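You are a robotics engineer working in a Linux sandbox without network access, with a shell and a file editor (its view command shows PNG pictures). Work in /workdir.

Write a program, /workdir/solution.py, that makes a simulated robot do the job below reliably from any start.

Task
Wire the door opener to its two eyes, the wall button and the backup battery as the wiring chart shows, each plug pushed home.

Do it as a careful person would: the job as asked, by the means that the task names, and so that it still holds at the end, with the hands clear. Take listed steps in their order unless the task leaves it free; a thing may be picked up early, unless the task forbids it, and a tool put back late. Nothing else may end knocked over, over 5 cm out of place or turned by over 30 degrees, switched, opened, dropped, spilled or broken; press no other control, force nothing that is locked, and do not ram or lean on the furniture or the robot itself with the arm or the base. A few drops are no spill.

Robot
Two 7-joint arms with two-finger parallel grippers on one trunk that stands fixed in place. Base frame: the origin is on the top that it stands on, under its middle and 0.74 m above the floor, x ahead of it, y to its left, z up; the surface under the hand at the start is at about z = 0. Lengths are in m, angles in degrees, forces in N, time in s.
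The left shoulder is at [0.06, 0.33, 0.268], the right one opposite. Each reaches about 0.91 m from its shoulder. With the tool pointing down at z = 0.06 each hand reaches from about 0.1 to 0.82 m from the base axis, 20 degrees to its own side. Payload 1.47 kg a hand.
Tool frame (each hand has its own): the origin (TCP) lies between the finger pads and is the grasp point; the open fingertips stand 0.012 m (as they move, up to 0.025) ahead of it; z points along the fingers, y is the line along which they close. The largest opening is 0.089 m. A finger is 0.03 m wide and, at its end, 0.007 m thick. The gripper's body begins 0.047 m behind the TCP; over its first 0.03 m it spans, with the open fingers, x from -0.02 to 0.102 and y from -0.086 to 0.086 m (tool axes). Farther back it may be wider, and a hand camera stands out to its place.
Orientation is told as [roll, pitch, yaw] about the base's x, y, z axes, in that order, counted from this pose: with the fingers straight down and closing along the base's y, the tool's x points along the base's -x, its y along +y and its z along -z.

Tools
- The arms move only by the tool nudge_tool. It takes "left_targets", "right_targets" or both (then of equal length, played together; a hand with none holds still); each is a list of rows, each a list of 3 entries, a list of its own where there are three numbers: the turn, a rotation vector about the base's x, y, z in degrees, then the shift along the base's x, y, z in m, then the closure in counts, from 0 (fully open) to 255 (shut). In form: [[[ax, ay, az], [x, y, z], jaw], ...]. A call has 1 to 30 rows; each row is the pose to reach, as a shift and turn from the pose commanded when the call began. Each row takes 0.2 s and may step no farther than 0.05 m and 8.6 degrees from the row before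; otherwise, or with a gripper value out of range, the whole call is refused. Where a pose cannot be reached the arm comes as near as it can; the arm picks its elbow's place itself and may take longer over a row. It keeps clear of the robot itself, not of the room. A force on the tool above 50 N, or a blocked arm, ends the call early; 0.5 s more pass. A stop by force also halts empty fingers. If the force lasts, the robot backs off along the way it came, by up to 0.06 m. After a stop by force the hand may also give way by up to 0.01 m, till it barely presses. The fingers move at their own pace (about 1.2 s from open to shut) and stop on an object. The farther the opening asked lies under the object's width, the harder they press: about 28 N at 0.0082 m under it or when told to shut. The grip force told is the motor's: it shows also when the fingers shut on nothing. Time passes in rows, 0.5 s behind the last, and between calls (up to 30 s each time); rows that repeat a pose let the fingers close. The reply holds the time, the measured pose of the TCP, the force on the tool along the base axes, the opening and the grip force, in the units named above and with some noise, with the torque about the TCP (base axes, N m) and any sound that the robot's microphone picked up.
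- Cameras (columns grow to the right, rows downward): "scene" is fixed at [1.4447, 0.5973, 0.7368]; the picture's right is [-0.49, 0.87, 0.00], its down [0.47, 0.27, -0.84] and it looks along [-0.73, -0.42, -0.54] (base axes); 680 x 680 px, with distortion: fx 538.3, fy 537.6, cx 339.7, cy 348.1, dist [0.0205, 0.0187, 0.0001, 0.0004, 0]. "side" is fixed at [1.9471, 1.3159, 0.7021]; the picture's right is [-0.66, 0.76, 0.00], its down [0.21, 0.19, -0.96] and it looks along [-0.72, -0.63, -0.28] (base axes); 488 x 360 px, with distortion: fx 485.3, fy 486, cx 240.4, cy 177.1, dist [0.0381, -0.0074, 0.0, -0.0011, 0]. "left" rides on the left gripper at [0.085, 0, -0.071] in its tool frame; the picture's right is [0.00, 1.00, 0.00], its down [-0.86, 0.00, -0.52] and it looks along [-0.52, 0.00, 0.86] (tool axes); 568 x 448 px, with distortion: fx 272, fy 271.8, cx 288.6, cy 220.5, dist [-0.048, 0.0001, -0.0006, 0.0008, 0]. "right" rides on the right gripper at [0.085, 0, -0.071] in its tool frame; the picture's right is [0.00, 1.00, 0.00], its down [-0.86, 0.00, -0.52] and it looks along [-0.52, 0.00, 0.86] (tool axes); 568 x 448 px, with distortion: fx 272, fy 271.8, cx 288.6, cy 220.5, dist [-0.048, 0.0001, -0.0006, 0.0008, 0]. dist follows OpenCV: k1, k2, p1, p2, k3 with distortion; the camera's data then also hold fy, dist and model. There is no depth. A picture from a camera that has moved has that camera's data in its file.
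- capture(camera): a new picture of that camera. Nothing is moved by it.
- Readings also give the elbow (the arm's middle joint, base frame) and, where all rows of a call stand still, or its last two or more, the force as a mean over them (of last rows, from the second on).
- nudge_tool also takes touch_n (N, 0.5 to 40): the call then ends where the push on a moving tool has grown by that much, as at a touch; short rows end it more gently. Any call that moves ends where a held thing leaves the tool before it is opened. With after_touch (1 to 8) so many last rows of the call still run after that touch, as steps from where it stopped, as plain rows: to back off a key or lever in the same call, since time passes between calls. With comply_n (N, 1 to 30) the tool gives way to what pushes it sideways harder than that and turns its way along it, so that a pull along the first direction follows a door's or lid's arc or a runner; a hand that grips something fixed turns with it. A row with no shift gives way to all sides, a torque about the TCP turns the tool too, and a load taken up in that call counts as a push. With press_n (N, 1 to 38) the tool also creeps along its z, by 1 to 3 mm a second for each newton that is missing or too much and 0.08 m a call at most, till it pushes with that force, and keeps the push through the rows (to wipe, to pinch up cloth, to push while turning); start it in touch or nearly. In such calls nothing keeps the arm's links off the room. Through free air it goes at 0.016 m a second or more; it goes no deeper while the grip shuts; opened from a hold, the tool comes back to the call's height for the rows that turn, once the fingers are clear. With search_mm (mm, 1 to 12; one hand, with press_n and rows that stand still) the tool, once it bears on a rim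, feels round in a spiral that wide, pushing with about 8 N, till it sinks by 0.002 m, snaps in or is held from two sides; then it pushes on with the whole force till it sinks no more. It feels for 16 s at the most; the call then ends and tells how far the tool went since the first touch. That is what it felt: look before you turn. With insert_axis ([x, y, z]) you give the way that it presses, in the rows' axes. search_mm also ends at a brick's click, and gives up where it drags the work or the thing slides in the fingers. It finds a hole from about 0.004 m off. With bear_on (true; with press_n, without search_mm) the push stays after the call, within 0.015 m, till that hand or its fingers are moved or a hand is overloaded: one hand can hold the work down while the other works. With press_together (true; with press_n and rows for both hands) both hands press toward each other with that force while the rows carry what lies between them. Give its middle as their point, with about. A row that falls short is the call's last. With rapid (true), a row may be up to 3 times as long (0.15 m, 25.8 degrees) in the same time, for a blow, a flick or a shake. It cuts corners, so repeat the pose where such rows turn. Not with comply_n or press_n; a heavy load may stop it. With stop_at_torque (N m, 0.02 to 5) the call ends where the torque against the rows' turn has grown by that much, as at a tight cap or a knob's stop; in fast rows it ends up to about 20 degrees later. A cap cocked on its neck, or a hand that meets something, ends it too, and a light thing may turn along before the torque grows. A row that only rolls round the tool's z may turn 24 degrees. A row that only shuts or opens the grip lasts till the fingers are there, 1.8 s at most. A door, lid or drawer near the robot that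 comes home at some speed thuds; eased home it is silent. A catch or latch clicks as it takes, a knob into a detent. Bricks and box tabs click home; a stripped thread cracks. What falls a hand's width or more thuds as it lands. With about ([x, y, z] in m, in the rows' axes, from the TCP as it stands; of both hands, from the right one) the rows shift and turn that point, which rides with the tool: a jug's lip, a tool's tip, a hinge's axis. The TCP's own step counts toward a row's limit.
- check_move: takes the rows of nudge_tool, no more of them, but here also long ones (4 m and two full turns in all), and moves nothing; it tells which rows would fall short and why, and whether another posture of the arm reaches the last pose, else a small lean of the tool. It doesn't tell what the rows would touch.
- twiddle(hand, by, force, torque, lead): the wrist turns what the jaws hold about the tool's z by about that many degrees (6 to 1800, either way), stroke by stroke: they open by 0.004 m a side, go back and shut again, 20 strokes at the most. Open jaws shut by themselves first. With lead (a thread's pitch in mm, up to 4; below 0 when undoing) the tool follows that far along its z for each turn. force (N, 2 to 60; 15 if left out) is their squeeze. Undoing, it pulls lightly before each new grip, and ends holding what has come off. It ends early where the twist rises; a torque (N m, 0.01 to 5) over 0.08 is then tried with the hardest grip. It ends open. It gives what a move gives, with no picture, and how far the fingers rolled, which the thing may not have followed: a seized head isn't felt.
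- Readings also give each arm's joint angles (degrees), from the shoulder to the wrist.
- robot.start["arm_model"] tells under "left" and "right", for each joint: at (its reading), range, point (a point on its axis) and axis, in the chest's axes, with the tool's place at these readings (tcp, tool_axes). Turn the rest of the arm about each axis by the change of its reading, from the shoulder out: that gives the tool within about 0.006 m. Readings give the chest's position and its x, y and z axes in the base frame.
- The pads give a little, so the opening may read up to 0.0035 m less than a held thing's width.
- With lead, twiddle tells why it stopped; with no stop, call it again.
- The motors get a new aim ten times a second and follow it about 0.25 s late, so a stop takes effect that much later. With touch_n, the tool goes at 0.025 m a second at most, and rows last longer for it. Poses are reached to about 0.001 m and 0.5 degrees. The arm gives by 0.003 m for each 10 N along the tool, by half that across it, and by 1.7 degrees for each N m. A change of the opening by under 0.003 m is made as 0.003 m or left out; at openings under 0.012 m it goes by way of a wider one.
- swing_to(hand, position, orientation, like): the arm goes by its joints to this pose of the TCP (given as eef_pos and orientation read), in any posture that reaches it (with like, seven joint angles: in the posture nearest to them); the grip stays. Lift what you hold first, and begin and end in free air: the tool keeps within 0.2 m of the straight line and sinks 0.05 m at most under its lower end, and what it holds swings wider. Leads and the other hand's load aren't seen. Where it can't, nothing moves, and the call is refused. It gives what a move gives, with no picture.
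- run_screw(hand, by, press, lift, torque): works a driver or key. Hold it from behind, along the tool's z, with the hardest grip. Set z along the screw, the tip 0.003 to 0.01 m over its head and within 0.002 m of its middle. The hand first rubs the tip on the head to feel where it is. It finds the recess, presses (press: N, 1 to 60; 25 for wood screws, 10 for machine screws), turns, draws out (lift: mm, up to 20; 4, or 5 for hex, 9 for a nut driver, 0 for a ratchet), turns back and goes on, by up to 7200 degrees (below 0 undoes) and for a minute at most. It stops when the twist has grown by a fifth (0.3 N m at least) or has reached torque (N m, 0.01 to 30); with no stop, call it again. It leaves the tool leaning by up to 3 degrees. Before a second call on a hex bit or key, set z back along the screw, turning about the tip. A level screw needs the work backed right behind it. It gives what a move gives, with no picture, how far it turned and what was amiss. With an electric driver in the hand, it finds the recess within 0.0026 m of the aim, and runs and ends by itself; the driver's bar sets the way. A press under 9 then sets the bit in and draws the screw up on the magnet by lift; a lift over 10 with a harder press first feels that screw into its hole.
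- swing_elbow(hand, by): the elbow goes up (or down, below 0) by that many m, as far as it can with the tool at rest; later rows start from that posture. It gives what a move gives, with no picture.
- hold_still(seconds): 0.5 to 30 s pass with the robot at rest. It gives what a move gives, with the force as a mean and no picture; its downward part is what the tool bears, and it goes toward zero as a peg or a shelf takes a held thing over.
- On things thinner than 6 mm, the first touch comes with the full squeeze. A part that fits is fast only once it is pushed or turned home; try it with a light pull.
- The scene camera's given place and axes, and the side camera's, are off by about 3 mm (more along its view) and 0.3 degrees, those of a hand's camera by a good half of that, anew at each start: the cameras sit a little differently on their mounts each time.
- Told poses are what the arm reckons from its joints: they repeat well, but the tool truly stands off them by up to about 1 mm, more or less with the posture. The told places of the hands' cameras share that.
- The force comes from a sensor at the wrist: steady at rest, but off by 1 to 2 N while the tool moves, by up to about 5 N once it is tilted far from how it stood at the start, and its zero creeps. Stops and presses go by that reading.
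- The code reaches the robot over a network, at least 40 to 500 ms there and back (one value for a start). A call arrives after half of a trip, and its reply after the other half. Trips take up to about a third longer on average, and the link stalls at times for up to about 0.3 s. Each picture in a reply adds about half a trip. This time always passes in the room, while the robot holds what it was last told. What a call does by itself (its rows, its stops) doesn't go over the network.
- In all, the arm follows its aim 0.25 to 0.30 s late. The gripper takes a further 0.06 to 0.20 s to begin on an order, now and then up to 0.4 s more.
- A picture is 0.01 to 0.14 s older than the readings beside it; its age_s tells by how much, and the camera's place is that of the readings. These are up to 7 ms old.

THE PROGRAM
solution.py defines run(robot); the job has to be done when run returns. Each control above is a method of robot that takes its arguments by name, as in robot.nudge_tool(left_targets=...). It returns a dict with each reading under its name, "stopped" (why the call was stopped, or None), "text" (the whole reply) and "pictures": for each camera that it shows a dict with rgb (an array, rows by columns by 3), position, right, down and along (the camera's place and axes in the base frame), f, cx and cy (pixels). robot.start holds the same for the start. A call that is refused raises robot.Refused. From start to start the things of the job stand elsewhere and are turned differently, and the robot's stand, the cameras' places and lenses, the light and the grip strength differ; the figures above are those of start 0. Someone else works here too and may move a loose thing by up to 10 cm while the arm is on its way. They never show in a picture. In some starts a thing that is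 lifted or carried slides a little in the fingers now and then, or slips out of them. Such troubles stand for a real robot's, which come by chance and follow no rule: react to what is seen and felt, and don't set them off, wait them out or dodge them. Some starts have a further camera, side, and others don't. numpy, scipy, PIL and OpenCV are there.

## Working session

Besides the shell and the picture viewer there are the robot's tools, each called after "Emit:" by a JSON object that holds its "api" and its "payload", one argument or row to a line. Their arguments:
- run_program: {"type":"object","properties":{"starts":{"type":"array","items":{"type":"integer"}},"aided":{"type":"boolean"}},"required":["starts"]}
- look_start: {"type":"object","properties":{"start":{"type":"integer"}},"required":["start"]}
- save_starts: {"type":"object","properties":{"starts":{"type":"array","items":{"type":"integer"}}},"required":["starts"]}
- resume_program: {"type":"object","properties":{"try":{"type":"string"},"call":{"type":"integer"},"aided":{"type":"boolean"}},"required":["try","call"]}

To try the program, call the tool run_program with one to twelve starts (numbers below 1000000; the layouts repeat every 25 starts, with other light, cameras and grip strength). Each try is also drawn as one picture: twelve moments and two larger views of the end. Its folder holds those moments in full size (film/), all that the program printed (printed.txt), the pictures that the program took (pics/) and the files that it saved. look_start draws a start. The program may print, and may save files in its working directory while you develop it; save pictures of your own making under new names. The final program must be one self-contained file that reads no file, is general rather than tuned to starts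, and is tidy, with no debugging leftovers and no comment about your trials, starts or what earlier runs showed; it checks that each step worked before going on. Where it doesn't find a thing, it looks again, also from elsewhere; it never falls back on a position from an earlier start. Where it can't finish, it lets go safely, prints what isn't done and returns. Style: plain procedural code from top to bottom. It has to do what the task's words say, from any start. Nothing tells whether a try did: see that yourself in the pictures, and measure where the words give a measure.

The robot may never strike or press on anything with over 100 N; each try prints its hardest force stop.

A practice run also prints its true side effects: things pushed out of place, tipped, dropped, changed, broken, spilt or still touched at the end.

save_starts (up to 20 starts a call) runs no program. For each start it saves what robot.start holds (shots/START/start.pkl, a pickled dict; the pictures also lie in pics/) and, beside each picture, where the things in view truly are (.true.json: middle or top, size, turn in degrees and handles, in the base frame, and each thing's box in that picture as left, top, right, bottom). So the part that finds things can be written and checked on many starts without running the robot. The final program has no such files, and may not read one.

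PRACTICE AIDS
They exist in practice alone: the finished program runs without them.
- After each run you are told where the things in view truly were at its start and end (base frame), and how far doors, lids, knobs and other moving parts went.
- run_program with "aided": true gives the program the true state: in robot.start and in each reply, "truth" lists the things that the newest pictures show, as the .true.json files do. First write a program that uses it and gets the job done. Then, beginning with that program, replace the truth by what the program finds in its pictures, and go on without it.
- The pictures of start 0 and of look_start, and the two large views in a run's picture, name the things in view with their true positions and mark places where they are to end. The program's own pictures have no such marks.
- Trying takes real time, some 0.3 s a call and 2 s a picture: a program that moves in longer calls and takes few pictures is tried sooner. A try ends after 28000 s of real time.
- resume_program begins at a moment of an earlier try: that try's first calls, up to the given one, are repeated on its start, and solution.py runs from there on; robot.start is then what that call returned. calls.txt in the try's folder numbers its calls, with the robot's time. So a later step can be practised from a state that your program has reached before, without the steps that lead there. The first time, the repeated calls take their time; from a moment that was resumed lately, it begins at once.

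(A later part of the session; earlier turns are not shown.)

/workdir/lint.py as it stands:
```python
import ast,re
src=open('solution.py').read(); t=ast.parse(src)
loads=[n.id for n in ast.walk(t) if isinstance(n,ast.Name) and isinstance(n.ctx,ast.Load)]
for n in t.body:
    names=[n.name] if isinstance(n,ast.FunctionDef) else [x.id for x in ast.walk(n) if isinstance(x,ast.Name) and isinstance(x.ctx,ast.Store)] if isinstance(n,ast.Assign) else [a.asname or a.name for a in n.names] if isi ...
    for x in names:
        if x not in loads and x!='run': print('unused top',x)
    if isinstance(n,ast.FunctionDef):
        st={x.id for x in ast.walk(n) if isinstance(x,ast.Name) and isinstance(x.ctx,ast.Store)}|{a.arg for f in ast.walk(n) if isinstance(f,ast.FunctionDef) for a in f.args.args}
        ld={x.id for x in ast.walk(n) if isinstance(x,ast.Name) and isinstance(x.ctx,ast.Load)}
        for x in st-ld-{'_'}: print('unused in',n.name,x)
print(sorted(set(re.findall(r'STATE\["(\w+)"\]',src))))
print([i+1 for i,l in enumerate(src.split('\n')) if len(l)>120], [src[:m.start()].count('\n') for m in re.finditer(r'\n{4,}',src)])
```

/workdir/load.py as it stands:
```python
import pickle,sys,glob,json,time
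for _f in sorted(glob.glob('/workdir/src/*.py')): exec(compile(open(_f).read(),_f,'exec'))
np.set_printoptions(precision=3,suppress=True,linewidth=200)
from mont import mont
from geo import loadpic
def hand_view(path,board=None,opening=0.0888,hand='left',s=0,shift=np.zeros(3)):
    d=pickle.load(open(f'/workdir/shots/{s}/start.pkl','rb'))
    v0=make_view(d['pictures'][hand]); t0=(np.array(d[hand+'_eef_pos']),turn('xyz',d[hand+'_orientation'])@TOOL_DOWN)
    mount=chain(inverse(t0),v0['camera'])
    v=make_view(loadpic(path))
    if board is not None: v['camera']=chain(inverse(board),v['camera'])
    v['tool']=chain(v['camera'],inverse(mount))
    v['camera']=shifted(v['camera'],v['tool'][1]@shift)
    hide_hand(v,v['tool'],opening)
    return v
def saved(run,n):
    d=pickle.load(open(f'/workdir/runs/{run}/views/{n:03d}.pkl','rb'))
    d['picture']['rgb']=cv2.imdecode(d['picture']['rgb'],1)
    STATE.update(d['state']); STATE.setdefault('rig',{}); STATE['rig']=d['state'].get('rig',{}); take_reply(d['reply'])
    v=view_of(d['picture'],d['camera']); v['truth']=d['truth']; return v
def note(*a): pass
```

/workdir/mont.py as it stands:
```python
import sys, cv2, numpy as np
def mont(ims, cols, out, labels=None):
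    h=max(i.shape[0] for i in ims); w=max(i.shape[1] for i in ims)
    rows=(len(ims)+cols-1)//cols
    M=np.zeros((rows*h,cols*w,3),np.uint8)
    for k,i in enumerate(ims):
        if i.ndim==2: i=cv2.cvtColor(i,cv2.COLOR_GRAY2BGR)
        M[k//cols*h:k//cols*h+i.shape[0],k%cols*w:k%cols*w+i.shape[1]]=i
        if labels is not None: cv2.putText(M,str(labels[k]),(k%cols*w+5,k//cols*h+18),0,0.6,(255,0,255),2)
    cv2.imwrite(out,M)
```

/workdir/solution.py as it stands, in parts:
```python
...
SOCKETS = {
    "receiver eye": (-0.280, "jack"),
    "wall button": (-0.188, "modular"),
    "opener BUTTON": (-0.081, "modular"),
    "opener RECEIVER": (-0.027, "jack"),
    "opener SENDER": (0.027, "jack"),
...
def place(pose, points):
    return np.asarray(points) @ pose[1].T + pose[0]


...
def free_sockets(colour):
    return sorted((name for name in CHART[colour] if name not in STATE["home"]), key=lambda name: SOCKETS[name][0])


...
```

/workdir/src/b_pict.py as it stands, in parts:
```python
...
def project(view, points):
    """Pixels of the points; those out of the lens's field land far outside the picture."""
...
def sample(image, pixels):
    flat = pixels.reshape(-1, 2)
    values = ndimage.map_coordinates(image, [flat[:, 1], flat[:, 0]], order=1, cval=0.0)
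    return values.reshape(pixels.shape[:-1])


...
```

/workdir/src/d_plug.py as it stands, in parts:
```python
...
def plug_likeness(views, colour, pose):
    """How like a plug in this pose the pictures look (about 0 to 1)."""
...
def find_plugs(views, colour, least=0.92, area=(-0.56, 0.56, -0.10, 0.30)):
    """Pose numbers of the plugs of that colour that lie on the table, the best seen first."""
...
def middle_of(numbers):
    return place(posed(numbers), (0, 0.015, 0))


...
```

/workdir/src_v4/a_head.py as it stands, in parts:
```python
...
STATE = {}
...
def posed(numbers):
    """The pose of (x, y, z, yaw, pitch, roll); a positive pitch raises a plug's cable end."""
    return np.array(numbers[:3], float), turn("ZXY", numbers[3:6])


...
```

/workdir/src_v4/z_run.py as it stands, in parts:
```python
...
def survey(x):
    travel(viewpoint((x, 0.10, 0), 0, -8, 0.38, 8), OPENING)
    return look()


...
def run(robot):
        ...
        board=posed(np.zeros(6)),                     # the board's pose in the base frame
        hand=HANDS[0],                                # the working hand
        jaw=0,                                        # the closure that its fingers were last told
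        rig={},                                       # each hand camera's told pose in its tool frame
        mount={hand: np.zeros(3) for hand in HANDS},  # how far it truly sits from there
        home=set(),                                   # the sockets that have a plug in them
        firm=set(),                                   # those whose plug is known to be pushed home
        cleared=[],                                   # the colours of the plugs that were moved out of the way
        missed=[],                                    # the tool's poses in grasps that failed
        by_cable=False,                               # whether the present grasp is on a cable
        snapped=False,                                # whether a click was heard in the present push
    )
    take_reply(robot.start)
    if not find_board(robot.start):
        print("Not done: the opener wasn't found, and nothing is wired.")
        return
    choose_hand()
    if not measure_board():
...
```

```bash
cd /workdir && cat > t28.py <<'E'
exec(open('load.py').read())
ims=[];lab=[]
for ns in ((90,91,92),(95,96,97)):
    vs=[saved('022_start98721',n) for n in ns]
    for sel in (vs[:2],vs,[vs[0]],[vs[1]],[vs[2]]):
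        f=find_plugs(sel,'orange',0.5)
        print(len(sel),[(round(l,2),(n[[0,1,3]]*(1e3,1e3,1)).round().tolist()) for l,n in sorted(STATE['dbg'],key=lambda p:-p[0])[:4]])
    good=[0.2687,0.0642,0.0075,40.1,0,0]
    print('good',[round(plug_likeness([v],'orange',posed(good)),2) for v in vs],[round(float(sample(v['tint']['orange'],project(v,middle_of(good)))),2) for v in vs])
    for v,n in zip(vs,ns):
        c=(project(v,middle_of(good))).astype(int)
        for src in (v['rgb'][:,:,::-1],cv2.cvtColor(np.clip(v['tint']['orange']*500,0,255).astype(np.uint8),cv2.COLOR_GRAY2BGR)):
            src=cv2.copyMakeBorder(src,100,100,100,100,0)
            ims.append(cv2.resize(src[c[1]+20:c[1]+140,c[0]+40:c[0]+140],None,fx=3,fy=3,interpolation=cv2.INTER_CUBIC));lab.append(n)
mont(ims,6,'v/a.png',lab)
E
python t28.py
```

```text
2 [(np.float64(0.86), [111.0, 170.0, 87.0]), (np.float64(0.84), [270.0, 64.0, 50.0]), (np.float64(0.81), [116.0, 169.0, 83.0]), (np.float64(0.76), [185.0, 158.0, 40.0])]
3 [(np.float64(0.84), [270.0, 64.0, 50.0]), (np.float64(0.81), [111.0, 170.0, 87.0]), (np.float64(0.77), [116.0, 170.0, 85.0]), (np.float64(0.76), [185.0, 158.0, 40.0])]
1 [(np.float64(0.94), [108.0, 170.0, 89.0]), (np.float64(0.79), [116.0, 169.0, 84.0]), (np.float64(0.61), [271.0, 65.0, 58.0]), (np.float64(0.61), [271.0, 65.0, 58.0])]
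1 [(np.float64(1.04), [268.0, 63.0, 41.0]), (np.float64(1.04), [268.0, 63.0, 42.0]), (np.float64(0.85), [110.0, 170.0, 87.0]), (np.float64(0.81), [186.0, 156.0, 38.0])]
1 [(np.float64(0.69), [110.0, 170.0, 89.0]), (np.float64(0.66), [116.0, 170.0, 86.0]), (np.float64(0.07), [81.0, 169.0, -87.0]), (np.float64(-0.0), [89.0, 171.0, -90.0])]
good [np.float32(0.74), np.float32(0.71), np.float32(0.0)] [0.27, 0.23, 0.0]
2 [(np.float64(0.78), [112.0, 170.0, 87.0]), (np.float64(0.77), [270.0, 64.0, 39.0]), (np.float64(0.74), [117.0, 168.0, 82.0]), (np.float64(0.43), [248.0, 89.0, -138.0])]
3 [(np.float64(0.87), [271.0, 64.0, 45.0]), (np.float64(0.78), [112.0, 170.0, 87.0]), (np.float64(0.75), [117.0, 169.0, 82.0]), (np.float64(0.73), [186.0, 157.0, 38.0])]
1 [(np.float64(0.26), [169.0, 171.0, 56.0]), (np.float64(0.25), [168.0, 172.0, 57.0]), (np.float64(0.23), [146.0, 187.0, -126.0]), (np.float64(0.16), [154.0, 182.0, -123.0])]
1 [(np.float64(0.88), [112.0, 170.0, 86.0]), (np.float64(0.85), [269.0, 66.0, 41.0]), (np.float64(0.82), [116.0, 169.0, 83.0]), (np.float64(0.76), [271.0, 64.0, 53.0])]
1 [(np.float64(1.05), [268.0, 63.0, 40.0]), (np.float64(1.01), [269.0, 62.0, 41.0]), (np.float64(0.84), [186.0, 156.0, 37.0]), (np.float64(0.79), [113.0, 169.0, 85.0])]
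good [np.float32(0.79), np.float32(0.76), np.float32(0.74)] [0.41, 0.26, 0.24]
```

View /workdir/v/a.png

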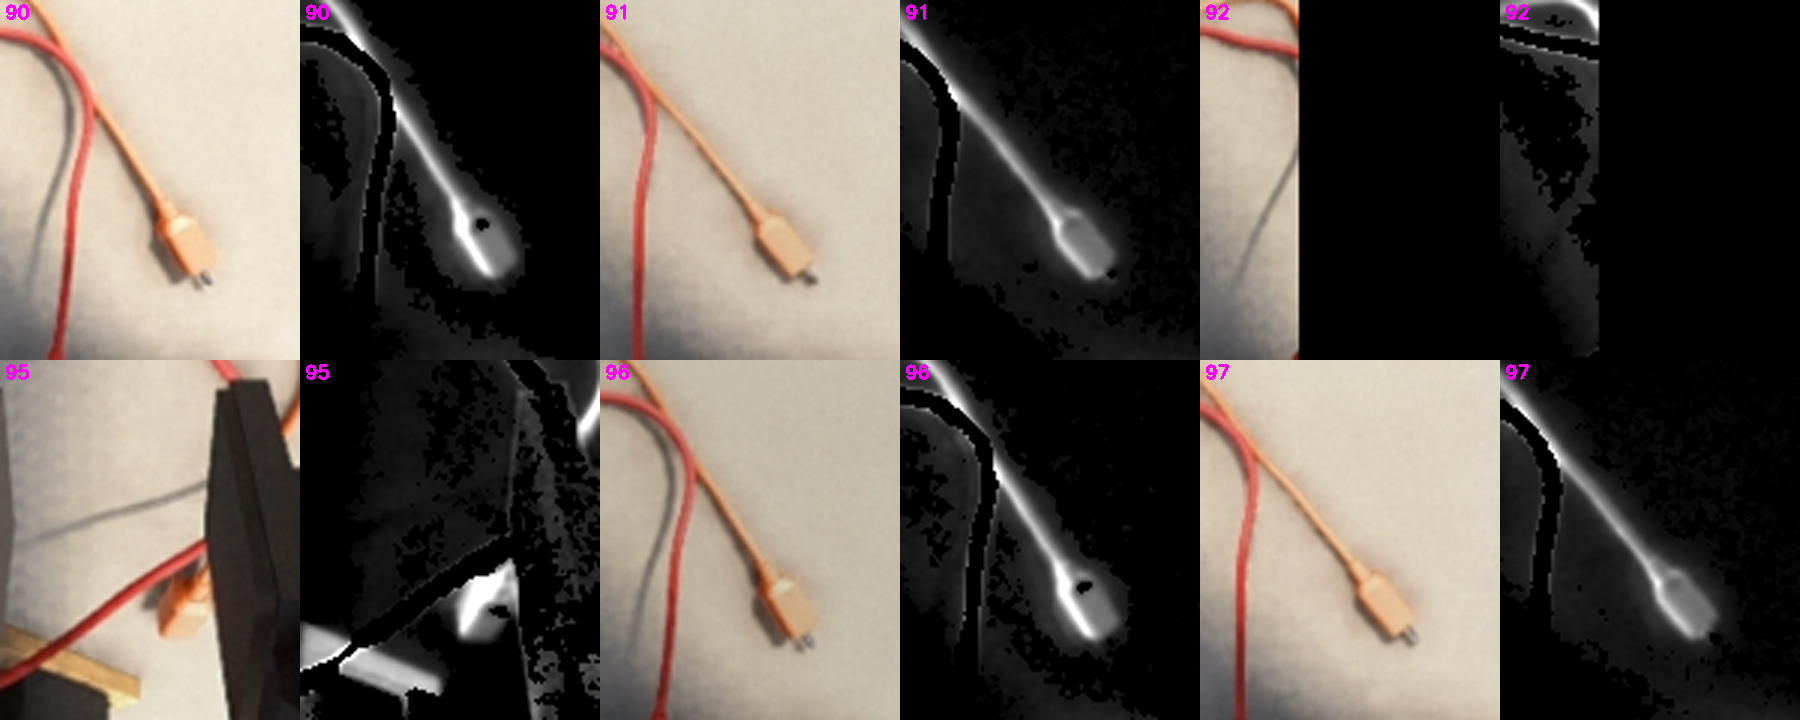

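```bash
cd /workdir && grep -n "def look_for_plugs" -A17 src/z_run.py && grep -n "if not found" -B3 -A3 src/g_pick.py && grep -n "def handle" -A16 src/z_run.py && grep -n "def plug_in_the_way" -A12 src/z_run.py
```

```text
36:def look_for_plugs(colour):
37-    """Look over the table. Gives the lead's loose plugs, from left to right, and the views."""
38-    free = free_sockets(colour)
39-    side = np.sign(SOCKETS[free[0]][0])
40-    views = [survey(0.04 * side), survey(0.22 * side)]
41-    plugs = find_plugs(views, colour)
42-    if len(plugs) < len(free):
43-        views.append(survey(-0.2 * side))
44-        plugs = find_plugs(views, colour)
45-    for view in views:
46-        plugs = plugs or find_plugs([view], colour, 0.72)
47-    note("plugs", colour, *plugs[:len(free)])  # DBG
48-    return sorted(plugs[:len(free)], key=lambda numbers: middle_of(numbers)[0]), views
49-
50-
51-def pair_up(plugs, free, setbacks):
52-    """The plug to take next and its socket; of two plugs, the other one gets a chance after some setbacks."""
53-    if len(plugs) == 1:
80-        views.append(look())
81-    area = (target[0] - 0.04, target[0] + 0.04, target[1] - 0.04, target[1] + 0.04)
82-    found = find_plugs(views, colour, 0.85, area) or find_plugs(views[2:], colour, 0.85, area)
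83:    if not found:
84-        return None
85-    flat = min(found, key=lambda other: np.linalg.norm(middle_of(other) - target))
86-    tilted = fit_plug(views, colour, flat, TILTED)
5:def handle(colour, numbers, name, views):
6-    """Take the plug. Push it home in the socket, if one is named and the grip is good; else lay it on a clear spot."""
7-    found = study(colour, numbers)
8-    grasp = found and best_grasp(*found)
9-    grip = grasp and take_plug(colour, found[0], *grasp)
10-    if not grip:
11-        return
12-    STATE["grip"] = grip  # DBG
13-    if name and grasp[0] == "direct" and plug_in(colour, name, grip) or not holds_plug():
14-        let_go()
15-        if name:
16-            check_socket(colour, name, look())
17-    else:
18-        lay_down(free_spot(colour, found[0], grip, views), grasp[1])
19-
20-
21-def survey(x):
26:def plug_in_the_way(colour, views):
27-    """The colour and pose numbers of a plug of a later lead that this lead would hang over, or None."""
28-    later = list(CHART)[list(CHART).index(colour) + 1:]
29-    for other in later if len(later) > 1 else []:
30-        for numbers in find_plugs(views, other)[:len(free_sockets(other))]:
31-            if room_at(numbers, loop_of(colour))[0] < 0.027 and STATE["cleared"].count(other) < 3:
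32-                return other, numbers
33-    return None
34-
35-
36-def look_for_plugs(colour):
37-    """Look over the table. Gives the lead's loose plugs, from left to right, and the views."""
38-    free = free_sockets(colour)
```

```bash
cd /workdir && python - <<'E'
p='src/z_run.py'; s=open(p).read()
old=s[s.index('def look_for_plugs'):s.index('def pair_up')]
new='''def doubts(numbers):
    """How often a near look found no plug at that place."""
    return sum(np.linalg.norm(middle_of(numbers) - spot) < 0.02 for spot in STATE["vacant"])


def choose_plugs(views, colour):
    """The plugs that are plainly seen; failing those, the likeliest faint one."""
    plain = [numbers for numbers in find_plugs(views, colour) if not doubts(numbers)]
    if plain:
        return plain
    groups = [views] + [[view] for view in views]
    return sorted((numbers for group in groups for numbers in find_plugs(group, colour, 0.72)), key=doubts)[:1]


def look_for_plugs(colour):
    """Look over the table. Gives the lead's loose plugs, from left to right, and the views."""
    free = free_sockets(colour)
    side = np.sign(SOCKETS[free[0]][0])
    views = [survey(0.04 * side), survey(0.22 * side)]
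    plugs = find_plugs(views, colour)
    if len(plugs) < len(free) or any(map(doubts, plugs)):
        views.append(survey(-0.2 * side))
        plugs = choose_plugs(views, colour)
    note("plugs", colour, *plugs[:len(free)])  # DBG
    return sorted(plugs[:len(free)], key=lambda numbers: middle_of(numbers)[0]), views


'''
s=s.replace(old,new)
old='''        missed=[],                                    # the tool's poses in grasps that failed
'''
assert old in s
s=s.replace(old,'''        vacant=[],                                    # the places where a near look found no plug
'''+old)
open(p,'w').write(s)
p='src/g_pick.py'; s=open(p).read()
old='''    if not found:
        return None
    flat = min('''
assert old in s
s=s.replace(old,'''    if not found:
        STATE["vacant"].append(target)
        return None
    flat = min(''')
open(p,'w').write(s)
E
cat > t29.py <<'E'
exec(open('load.py').read())
for ns in ((90,91,92),):
    vs=[saved('022_start98721',n) for n in ns]; STATE['vacant']=[]
    for k in range(4):
        p=choose_plugs(vs,'orange'); print([(n[[0,1,3]]*(1e3,1e3,1)).round().tolist() for n in p]); STATE['vacant'].append(middle_of(p[0]))
E
python t29.py; ./build.sh final && python lint.py && md5sum solution.py
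```

```text
[[270.0, 64.0, 50.0]]
[[111.0, 170.0, 87.0]]
[[185.0, 158.0, 40.0]]
[[190.0, 146.0, -129.0]]
1237 solution.py
['board', 'by_cable', 'cleared', 'firm', 'hand', 'home', 'jaw', 'missed', 'model', 'mount', 'reply', 'rig', 'robot', 'snapped', 'tools', 'vacant']
[] []
44ba972dd4609d5faa62efec1c186890  solution.py
```

Emit:
{"api": "run_program", "payload": {
  "starts": [301200,88426,470152,6278,915304,24180,733031,150907,61433,842759,399010,17536]
}}

```text
start 301200: the program ran to its end; ended at 436 s after 322 calls; force stops 0; side effects: none; picture: runs/023_start301200/film.png
truly, at the start (base frame, m): orange lead middle [0.799, 0.341, 0.003]; orange plug middle [0.916, 0.291, 0.008], turned -144.0 degrees; orange plug middle [0.811, 0.213, 0.008], turned -144.0 degrees; red lead middle [0.557, 0.375, 0.004]; red plug middle [0.631, 0.272, 0.008], turned -175.0 degrees; red plug middle [0.501, 0.262, 0.008], turned -175.0 degrees; yellow lead middle [0.518, 0.336, 0.003]; yellow plug middle [0.568, 0.219, 0.008], turned 173.0 degrees; yellow plug middle [0.439, 0.235, 0.008], turned 173.0 degrees; green lead middle [0.251, 0.36, 0.003]; green plug middle [0.363, 0.3, 0.008], turned -149.0 degrees; green plug middle [0.252, 0.233, 0.008], turned -149.0 degrees
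truly, at the end (base frame, m): orange lead middle [0.718, 0.26, 0.032]; orange plug middle [0.845, 0.168, 0.05], turned -178.0 degrees; orange plug middle [0.593, 0.167, 0.05], turned 180.0 degrees; red lead middle [0.7, 0.275, 0.023]; red plug middle [0.754, 0.171, 0.05], turned -180.0 degrees; red plug middle [0.647, 0.171, 0.05], turned -180.0 degrees; yellow lead middle [0.432, 0.274, 0.024]; yellow plug middle [0.485, 0.169, 0.05], turned 180.0 degrees; yellow plug middle [0.377, 0.168, 0.05], turned -180.0 degrees; green lead middle [0.413, 0.26, 0.033]; green plug middle [0.539, 0.167, 0.05], turned -180.0 degrees; green plug middle [0.286, 0.169, 0.05], turned 180.0 degrees
All eight plugs are home.

start 88426: the program ran to its end; ended at 514 s after 351 calls; force stops 0; side effects: none; picture: runs/023_start88426/film.png
truly, at the start (base frame, m): orange lead middle [0.818, 0.373, 0.003]; orange plug middle [0.899, 0.274, 0.008], turned -171.0 degrees; orange plug middle [0.77, 0.254, 0.008], turned -171.0 degrees; red lead middle [0.656, 0.327, 0.003]; red plug middle [0.721, 0.22, 0.008], turned 180.0 degrees; red plug middle [0.591, 0.22, 0.008], turned -180.0 degrees; yellow lead middle [0.473, 0.339, 0.003]; yellow plug middle [0.532, 0.226, 0.008], turned 177.0 degrees; yellow plug middle [0.402, 0.233, 0.008], turned 177.0 degrees; green lead middle [0.272, 0.357, 0.003]; green plug middle [0.364, 0.269, 0.008], turned -164.0 degrees; green plug middle [0.239, 0.234, 0.008], turned -164.0 degrees
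truly, at the end (base frame, m): orange lead middle [0.72, 0.26, 0.032]; orange plug middle [0.846, 0.167, 0.05], turned -180.0 degrees; orange plug middle [0.593, 0.168, 0.05], turned 179.0 degrees; red lead middle [0.701, 0.274, 0.024]; red plug middle [0.754, 0.17, 0.05], turned 180.0 degrees; red plug middle [0.647, 0.17, 0.05], turned 180.0 degrees; yellow lead middle [0.432, 0.274, 0.023]; yellow plug middle [0.485, 0.169, 0.05], turned 180.0 degrees; yellow plug middle [0.378, 0.168, 0.05], turned -180.0 degrees; green lead middle [0.413, 0.259, 0.033]; green plug middle [0.539, 0.167, 0.05], turned -180.0 degrees; green plug middle [0.286, 0.168, 0.05], turned 180.0 degrees
All eight plugs are home.

start 470152: the program ran to its end; ended at 440 s after 337 calls; force stops 0; side effects: none; picture: runs/023_start470152/film.png
truly, at the start (base frame, m): orange lead middle [0.734, 0.346, 0.004]; orange plug middle [0.791, 0.237, 0.008], turned 175.0 degrees; orange plug middle [0.66, 0.235, 0.008], turned 174.0 degrees; red lead middle [0.656, 0.327, 0.003]; red plug middle [0.721, 0.22, 0.008], turned 180.0 degrees; red plug middle [0.591, 0.22, 0.008], turned -180.0 degrees; yellow lead middle [0.441, 0.378, 0.003]; yellow plug middle [0.541, 0.3, 0.008], turned -159.0 degrees; yellow plug middle [0.42, 0.252, 0.008], turned -159.0 degrees; green lead middle [0.248, 0.33, 0.003]; green plug middle [0.31, 0.219, 0.008], turned 178.0 degrees; green plug middle [0.18, 0.223, 0.008], turned 178.0 degrees
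truly, at the end (base frame, m): orange lead middle [0.72, 0.259, 0.032]; orange plug middle [0.846, 0.167, 0.05], turned 180.0 degrees; orange plug middle [0.593, 0.167, 0.05], turned 179.0 degrees; red lead middle [0.7, 0.274, 0.024]; red plug middle [0.754, 0.17, 0.05], turned 180.0 degrees; red plug middle [0.647, 0.17, 0.05], turned -180.0 degrees; yellow lead middle [0.432, 0.273, 0.023]; yellow plug middle [0.485, 0.168, 0.05], turned 180.0 degrees; yellow plug middle [0.378, 0.168, 0.05], turned -180.0 degrees; green lead middle [0.412, 0.259, 0.032]; green plug middle [0.539, 0.168, 0.05], turned -180.0 degrees; green plug middle [0.286, 0.169, 0.05], turned -180.0 degrees
All eight plugs are home.

start 6278: the program ran to its end; ended at 504 s after 372 calls; force stops 0; side effects: none; picture: runs/023_start6278/film.png
truly, at the start (base frame, m): orange lead middle [0.825, 0.379, 0.003]; orange plug middle [0.907, 0.282, 0.008], turned -170.0 degrees; orange plug middle [0.779, 0.26, 0.008], turned -170.0 degrees; red lead middle [0.529, 0.382, 0.004]; red plug middle [0.603, 0.269, 0.008], turned -172.0 degrees; red plug middle [0.465, 0.281, 0.008], turned -177.0 degrees; yellow lead middle [0.472, 0.329, 0.003]; yellow plug middle [0.544, 0.224, 0.008], turned -176.0 degrees; yellow plug middle [0.414, 0.216, 0.008], turned -176.0 degrees; green lead middle [0.259, 0.391, 0.003]; green plug middle [0.357, 0.309, 0.008], turned -161.0 degrees; green plug middle [0.234, 0.266, 0.008], turned -161.0 degrees
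truly, at the end (base frame, m): orange lead middle [0.72, 0.259, 0.03]; orange plug middle [0.846, 0.167, 0.05], turned 180.0 degrees; orange plug middle [0.593, 0.168, 0.05], turned 179.0 degrees; red lead middle [0.7, 0.274, 0.024]; red plug middle [0.754, 0.17, 0.05], turned 180.0 degrees; red plug middle [0.647, 0.17, 0.05], turned -180.0 degrees; yellow lead middle [0.43, 0.273, 0.024]; yellow plug middle [0.484, 0.168, 0.05], turned 180.0 degrees; yellow plug middle [0.377, 0.168, 0.05], turned -180.0 degrees; green lead middle [0.412, 0.259, 0.033]; green plug middle [0.539, 0.168, 0.05], turned -180.0 degrees; green plug middle [0.286, 0.167, 0.05], turned 180.0 degrees
All eight plugs are home.

start 915304: the program ran to its end; ended at 592 s after 331 calls; force stops 0; side effects: none; picture: runs/023_start915304/film.png
truly, at the start (base frame, m): orange lead middle [0.778, 0.375, 0.003]; orange plug middle [0.796, 0.249, 0.008], turned 158.0 degrees; orange plug middle [0.676, 0.299, 0.008], turned 158.0 degrees; red lead middle [0.545, 0.378, 0.004]; red plug middle [0.589, 0.26, 0.008], turned 169.0 degrees; red plug middle [0.461, 0.284, 0.008], turned 169.0 degrees; yellow lead middle [0.476, 0.327, 0.003]; yellow plug middle [0.541, 0.218, 0.008], turned 180.0 degrees; yellow plug middle [0.411, 0.218, 0.008], turned -180.0 degrees; green lead middle [0.337, 0.421, 0.001]; green plug middle [0.368, 0.298, 0.008], turned 163.0 degrees; green plug middle [0.243, 0.335, 0.008], turned 163.0 degrees
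truly, at the end (base frame, m): orange lead middle [0.719, 0.259, 0.03]; orange plug middle [0.845, 0.168, 0.05], turned -179.0 degrees; orange plug middle [0.593, 0.167, 0.05], turned 180.0 degrees; red lead middle [0.699, 0.275, 0.024]; red plug middle [0.754, 0.171, 0.05], turned -180.0 degrees; red plug middle [0.647, 0.17, 0.05], turned -180.0 degrees; yellow lead middle [0.43, 0.274, 0.024]; yellow plug middle [0.484, 0.169, 0.05], turned -180.0 degrees; yellow plug middle [0.377, 0.168, 0.05], turned -180.0 degrees; green lead middle [0.412, 0.26, 0.033]; green plug middle [0.539, 0.168, 0.05], turned -180.0 degrees; green plug middle [0.286, 0.169, 0.05], turned -180.0 degrees
All eight plugs are home.

start 24180: the program ran to its end; ended at 936 s after 522 calls; force stops 0; side effects: none; picture: runs/023_start24180/film.png
truly, at the start (base frame, m): orange lead middle [0.794, 0.385, 0.004]; orange plug middle [0.797, 0.255, 0.008], turned 152.0 degrees; orange plug middle [0.684, 0.322, 0.008], turned 150.0 degrees; red lead middle [0.655, 0.378, 0.004]; red plug middle [0.716, 0.268, 0.008], turned 176.0 degrees; red plug middle [0.585, 0.273, 0.008], turned 178.0 degrees; yellow lead middle [0.593, 0.333, 0.003]; yellow plug middle [0.615, 0.208, 0.008], turned 159.0 degrees; yellow plug middle [0.494, 0.254, 0.008], turned 159.0 degrees; green lead middle [0.29, 0.393, 0.003]; green plug middle [0.356, 0.284, 0.008], turned -180.0 degrees; green plug middle [0.226, 0.283, 0.008], turned -180.0 degrees
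truly, at the end (base frame, m): orange lead middle [0.719, 0.26, 0.033]; orange plug middle [0.845, 0.167, 0.05], turned -179.0 degrees; orange plug middle [0.593, 0.168, 0.05], turned 180.0 degrees; red lead middle [0.7, 0.274, 0.024]; red plug middle [0.754, 0.17, 0.05], turned 180.0 degrees; red plug middle [0.647, 0.17, 0.051], turned -180.0 degrees; yellow lead middle [0.447, 0.269, 0.021]; yellow plug middle [0.485, 0.169, 0.049], turned 180.0 degrees; yellow plug middle [0.378, 0.169, 0.05], turned 178.0 degrees; green lead middle [0.412, 0.259, 0.032]; green plug middle [0.538, 0.168, 0.05], turned -179.0 degrees; green plug middle [0.286, 0.168, 0.05], turned -180.0 degrees
All eight plugs are home.

start 733031: the program ran to its end; ended at 491 s after 347 calls; force stops 0; side effects: none; picture: runs/023_start733031/film.png
truly, at the start (base frame, m): orange lead middle [0.814, 0.362, 0.003]; orange plug middle [0.921, 0.292, 0.008], turned -154.0 degrees; orange plug middle [0.804, 0.235, 0.008], turned -154.0 degrees; red lead middle [0.557, 0.387, 0.004]; red plug middle [0.596, 0.268, 0.008], turned 167.0 degrees; red plug middle [0.469, 0.297, 0.008], turned 167.0 degrees; yellow lead middle [0.464, 0.327, 0.003]; yellow plug middle [0.539, 0.224, 0.008], turned -175.0 degrees; yellow plug middle [0.409, 0.212, 0.008], turned -175.0 degrees; green lead middle [0.308, 0.411, 0.002]; green plug middle [0.361, 0.296, 0.008], turned 174.0 degrees; green plug middle [0.232, 0.31, 0.008], turned 174.0 degrees
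truly, at the end (base frame, m): orange lead middle [0.719, 0.26, 0.032]; orange plug middle [0.845, 0.168, 0.05], turned -179.0 degrees; orange plug middle [0.593, 0.167, 0.05], turned 180.0 degrees; red lead middle [0.702, 0.274, 0.023]; red plug middle [0.754, 0.17, 0.05], turned 180.0 degrees; red plug middle [0.647, 0.171, 0.05], turned 180.0 degrees; yellow lead middle [0.431, 0.274, 0.024]; yellow plug middle [0.485, 0.168, 0.05], turned 180.0 degrees; yellow plug middle [0.378, 0.168, 0.05], turned -180.0 degrees; green lead middle [0.413, 0.259, 0.033]; green plug middle [0.539, 0.168, 0.05], turned -180.0 degrees; green plug middle [0.286, 0.167, 0.05], turned 180.0 degrees
All eight plugs are home.

start 150907: the program ran to its end; ended at 441 s after 324 calls; force stops 0; side effects: none; picture: runs/023_start150907/film.png
truly, at the start (base frame, m): orange lead middle [0.795, 0.348, 0.003]; orange plug middle [0.794, 0.221, 0.008], turned 149.0 degrees; orange plug middle [0.683, 0.287, 0.008], turned 149.0 degrees; red lead middle [0.57, 0.361, 0.004]; red plug middle [0.608, 0.241, 0.008], turned 166.0 degrees; red plug middle [0.482, 0.271, 0.008], turned 166.0 degrees; yellow lead middle [0.476, 0.327, 0.003]; yellow plug middle [0.541, 0.218, 0.008], turned 180.0 degrees; yellow plug middle [0.411, 0.218, 0.008], turned -180.0 degrees; green lead middle [0.215, 0.364, 0.003]; green plug middle [0.327, 0.303, 0.008], turned -150.0 degrees; green plug middle [0.215, 0.237, 0.008], turned -150.0 degrees
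truly, at the end (base frame, m): orange lead middle [0.72, 0.259, 0.03]; orange plug middle [0.846, 0.167, 0.05], turned 180.0 degrees; orange plug middle [0.593, 0.168, 0.05], turned 180.0 degrees; red lead middle [0.7, 0.274, 0.024]; red plug middle [0.754, 0.17, 0.05], turned 180.0 degrees; red plug middle [0.646, 0.17, 0.05], turned -179.0 degrees; yellow lead middle [0.432, 0.274, 0.024]; yellow plug middle [0.485, 0.168, 0.05], turned 180.0 degrees; yellow plug middle [0.377, 0.168, 0.05], turned -180.0 degrees; green lead middle [0.413, 0.259, 0.033]; green plug middle [0.539, 0.167, 0.05], turned -180.0 degrees; green plug middle [0.286, 0.168, 0.05], turned 180.0 degrees
All eight plugs are home.

start 61433: the program ran to its end; ended at 447 s after 347 calls; force stops 0; side effects: none; picture: runs/023_start61433/film.png
truly, at the start (base frame, m): orange lead middle [0.785, 0.407, 0.003]; orange plug middle [0.884, 0.33, 0.008], turned -157.0 degrees; orange plug middle [0.769, 0.28, 0.008], turned -158.0 degrees; red lead middle [0.702, 0.353, 0.003]; red plug middle [0.729, 0.229, 0.008], turned 163.0 degrees; red plug middle [0.607, 0.273, 0.008], turned 161.0 degrees; yellow lead middle [0.516, 0.369, 0.003]; yellow plug middle [0.531, 0.243, 0.008], turned 156.0 degrees; yellow plug middle [0.412, 0.296, 0.008], turned 156.0 degrees; green lead middle [0.277, 0.358, 0.003]; green plug middle [0.349, 0.252, 0.008], turned -177.0 degrees; green plug middle [0.219, 0.244, 0.008], turned -177.0 degrees
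truly, at the end (base frame, m): orange lead middle [0.719, 0.26, 0.032]; orange plug middle [0.845, 0.169, 0.05], turned -179.0 degrees; orange plug middle [0.593, 0.167, 0.05], turned 180.0 degrees; red lead middle [0.701, 0.274, 0.024]; red plug middle [0.754, 0.17, 0.05], turned 180.0 degrees; red plug middle [0.647, 0.17, 0.05], turned -180.0 degrees; yellow lead middle [0.431, 0.273, 0.024]; yellow plug middle [0.485, 0.168, 0.05], turned -180.0 degrees; yellow plug middle [0.378, 0.168, 0.05], turned -180.0 degrees; green lead middle [0.413, 0.259, 0.033]; green plug middle [0.539, 0.167, 0.05], turned -180.0 degrees; green plug middle [0.286, 0.168, 0.05], turned 180.0 degrees
All eight plugs are home.

start 842759: the program ran to its end; ended at 460 s after 338 calls; force stops 0; side effects: none; picture: runs/023_start842759/film.png
truly, at the start (base frame, m): orange lead middle [0.825, 0.358, 0.003]; orange plug middle [0.903, 0.257, 0.008], turned -173.0 degrees; orange plug middle [0.774, 0.241, 0.008], turned -173.0 degrees; red lead middle [0.656, 0.327, 0.003]; red plug middle [0.721, 0.22, 0.008], turned 180.0 degrees; red plug middle [0.591, 0.22, 0.008], turned -180.0 degrees; yellow lead middle [0.476, 0.327, 0.003]; yellow plug middle [0.541, 0.218, 0.008], turned 180.0 degrees; yellow plug middle [0.411, 0.218, 0.008], turned -180.0 degrees; green lead middle [0.255, 0.377, 0.003]; green plug middle [0.354, 0.297, 0.008], turned -160.0 degrees; green plug middle [0.232, 0.252, 0.008], turned -160.0 degrees
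truly, at the end (base frame, m): orange lead middle [0.72, 0.26, 0.032]; orange plug middle [0.846, 0.168, 0.05], turned -179.0 degrees; orange plug middle [0.593, 0.168, 0.05], turned 179.0 degrees; red lead middle [0.701, 0.274, 0.023]; red plug middle [0.754, 0.17, 0.05], turned 180.0 degrees; red plug middle [0.647, 0.17, 0.05], turned -180.0 degrees; yellow lead middle [0.431, 0.273, 0.023]; yellow plug middle [0.485, 0.168, 0.05], turned 180.0 degrees; yellow plug middle [0.377, 0.168, 0.05], turned -180.0 degrees; green lead middle [0.413, 0.259, 0.033]; green plug middle [0.539, 0.167, 0.05], turned -180.0 degrees; green plug middle [0.286, 0.167, 0.05], turned 180.0 degrees
All eight plugs are home.

start 399010: the program ran to its end; ended at 479 s after 350 calls; force stops 0; side effects: none; picture: runs/023_start399010/film.png
truly, at the start (base frame, m): orange lead middle [0.823, 0.337, 0.003]; orange plug middle [0.917, 0.25, 0.008], turned -164.0 degrees; orange plug middle [0.792, 0.213, 0.008], turned -164.0 degrees; red lead middle [0.482, 0.37, 0.003]; red plug middle [0.59, 0.304, 0.008], turned -153.0 degrees; red plug middle [0.474, 0.245, 0.008], turned -153.0 degrees; yellow lead middle [0.389, 0.327, 0.004]; yellow plug middle [0.505, 0.276, 0.008], turned -144.0 degrees; yellow plug middle [0.4, 0.199, 0.008], turned -143.0 degrees; green lead middle [0.252, 0.334, 0.004]; green plug middle [0.371, 0.284, 0.008], turned -142.0 degrees; green plug middle [0.265, 0.208, 0.008], turned -144.0 degrees
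truly, at the end (base frame, m): orange lead middle [0.72, 0.26, 0.032]; orange plug middle [0.846, 0.168, 0.05], turned -180.0 degrees; orange plug middle [0.593, 0.168, 0.05], turned 179.0 degrees; red lead middle [0.699, 0.274, 0.023]; red plug middle [0.754, 0.17, 0.05], turned 180.0 degrees; red plug middle [0.647, 0.17, 0.05], turned -180.0 degrees; yellow lead middle [0.432, 0.273, 0.023]; yellow plug middle [0.485, 0.168, 0.05], turned 180.0 degrees; yellow plug middle [0.378, 0.168, 0.05], turned -180.0 degrees; green lead middle [0.413, 0.26, 0.032]; green plug middle [0.539, 0.169, 0.05], turned -180.0 degrees; green plug middle [0.286, 0.168, 0.05], turned 180.0 degrees
All eight plugs are home.

start 17536: the program ran to its end; ended at 484 s after 372 calls; force stops 0; side effects: none; picture: runs/023_start17536/film.png
truly, at the start (base frame, m): orange lead middle [0.707, 0.394, 0.004]; orange plug middle [0.782, 0.292, 0.008], turned -174.0 degrees; orange plug middle [0.653, 0.278, 0.008], turned -174.0 degrees; red lead middle [0.678, 0.336, 0.003]; red plug middle [0.735, 0.224, 0.008], turned 176.0 degrees; red plug middle [0.605, 0.234, 0.008], turned 176.0 degrees; yellow lead middle [0.458, 0.35, 0.003]; yellow plug middle [0.535, 0.249, 0.008], turned -173.0 degrees; yellow plug middle [0.406, 0.234, 0.008], turned -173.0 degrees; green lead middle [0.238, 0.353, 0.003]; green plug middle [0.346, 0.287, 0.008], turned -152.0 degrees; green plug middle [0.231, 0.226, 0.008], turned -152.0 degrees
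truly, at the end (base frame, m): orange lead middle [0.72, 0.259, 0.033]; orange plug middle [0.846, 0.167, 0.05], turned 180.0 degrees; orange plug middle [0.593, 0.167, 0.05], turned 180.0 degrees; red lead middle [0.701, 0.274, 0.024]; red plug middle [0.754, 0.17, 0.05], turned 180.0 degrees; red plug middle [0.647, 0.17, 0.05], turned -180.0 degrees; yellow lead middle [0.432, 0.274, 0.024]; yellow plug middle [0.485, 0.168, 0.05], turned 180.0 degrees; yellow plug middle [0.377, 0.169, 0.05], turned -180.0 degrees; green lead middle [0.413, 0.259, 0.032]; green plug middle [0.539, 0.167, 0.05], turned -180.0 degrees; green plug middle [0.286, 0.168, 0.05], turned 179.0 degrees
All eight plugs are home.
```

```bash
cd /workdir && head -c 900 runs/023_start24180/calls.txt; echo; for d in runs/023_*; do echo "$d snaps=$(grep -c snap $d/calls.txt) thud=$(grep -c thud $d/calls.txt) pics=$(ls $d/pics | grep -c png)"; done
```

```text
1 9.7 s swing_to
2 12.3 s swing_to
3 14.8 s nudge_tool
4 15.3 s capture
5 17.8 s nudge_tool
6 18.2 s capture
7 20.6 s nudge_tool
8 21.1 s capture
9 24.2 s nudge_tool
10 24.6 s capture
11 26.7 s nudge_tool
12 27.2 s capture
13 30.5 s nudge_tool
14 31.0 s capture
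15 32.9 s nudge_tool
16 33.4 s capture
17 35.5 s nudge_tool
18 35.9 s capture
19 37.9 s nudge_tool
20 38.2 s capture
21 40.5 s nudge_tool
22 43.0 s nudge_tool
23 44.2 s nudge_tool
24 46.0 s nudge_tool
25 52.8 s nudge_tool
26 55.0 s nudge_tool
27 57.6 s nudge_tool
28 58.8 s nudge_tool
29 60.2 s nudge_tool
30 61.4 s nudge_tool
31 64.1 s nudge_tool
32 64.6 s capture
33 67.6 s nudge_tool
34 68.0 s capture
35 72.6 s nudge_tool
36 73.1 s capture
37 79.0 s nudge_tool
38 79.4 s capture
39 82.0 s nudge_tool
40 82.4 s capture
41 84.4 s nudge_tool
42 84.8 s capture
43 86.8 s nudge_tool
44 87.3 s capture
45 89.7 s nudge_tool
46 92.3 s nudge_t
runs/023_start150907 snaps=0 thud=0 pics=81
runs/023_start17536 snaps=0 thud=0 pics=88
runs/023_start24180 snaps=0 thud=0 pics=138
runs/023_start301200 snaps=0 thud=0 pics=81
runs/023_start399010 snaps=0 thud=0 pics=88
runs/023_start470152 snaps=0 thud=0 pics=81
runs/023_start61433 snaps=0 thud=0 pics=88
runs/023_start6278 snaps=0 thud=0 pics=94
runs/023_start733031 snaps=0 thud=0 pics=88
runs/023_start842759 snaps=0 thud=0 pics=87
runs/023_start88426 snaps=0 thud=0 pics=87
runs/023_start915304 snaps=0 thud=0 pics=87
```

View /workdir/runs/023_start24180/film.png

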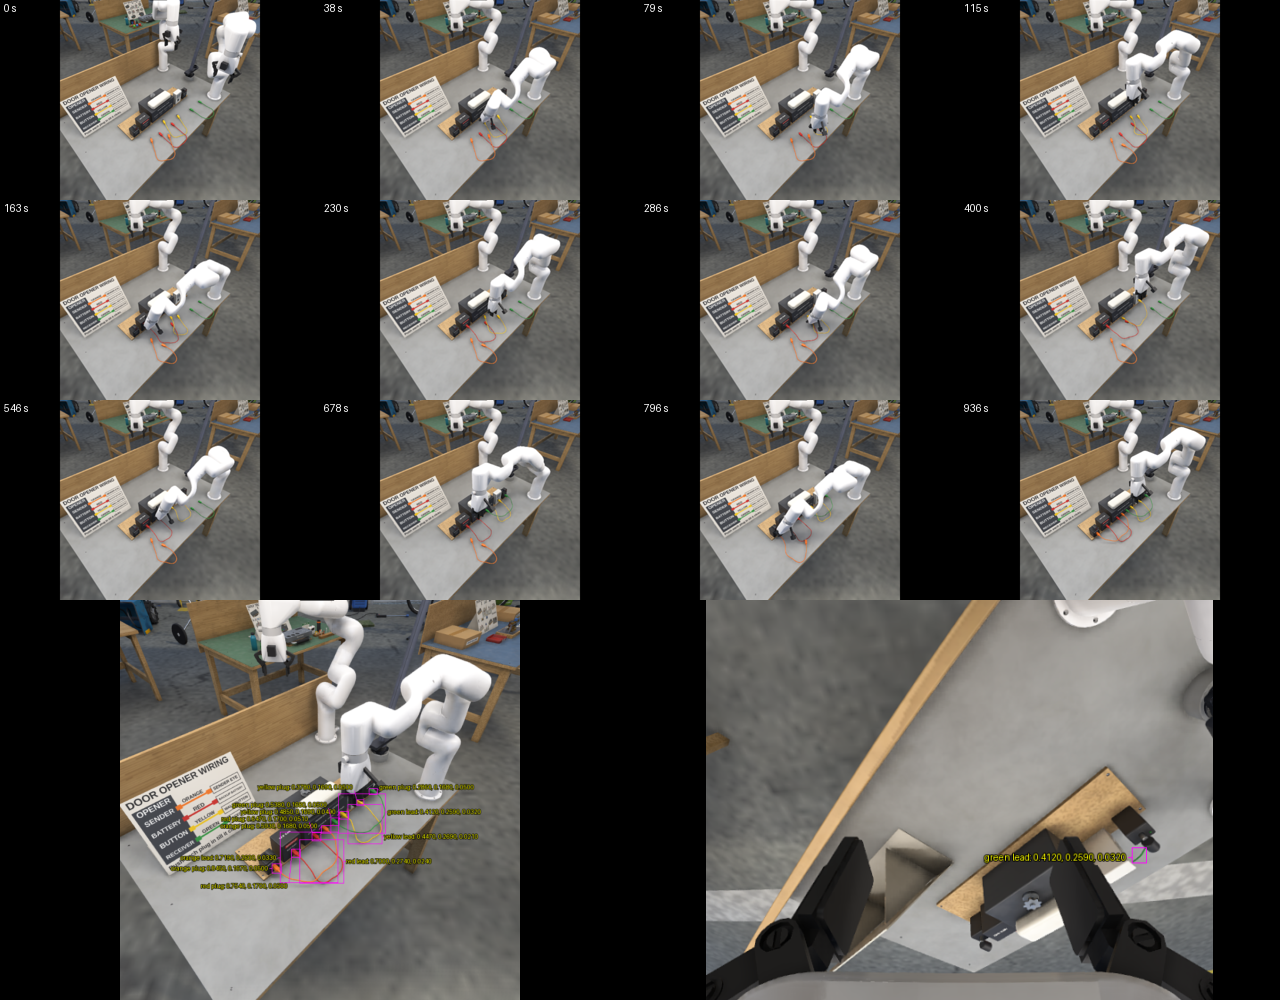

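```bash
cd /workdir && ls runs/023_start24180/pics | head -8; cat > t30.py <<'E'
import sys,glob,cv2
from mont import mont
fs=sorted(glob.glob(f'runs/{sys.argv[1]}/pics/*left.png')+glob.glob(f'runs/{sys.argv[1]}/pics/*right.png'))
a,b=int(sys.argv[2]),int(sys.argv[3])
fs=fs[a:b]
mont([cv2.resize(cv2.imread(f)[:340,60:520],None,fx=.5,fy=.5,interpolation=cv2.INTER_AREA) for f in fs],8,'v/a.png',[f.split('/')[-1].split('_')[0] for f in fs])
E
python t30.py 023_start24180 4 84
```

```text
000_left.json
000_left.png
000_right.json
000_right.png
000_scene.json
000_scene.png
000_side.json
000_side.png
```

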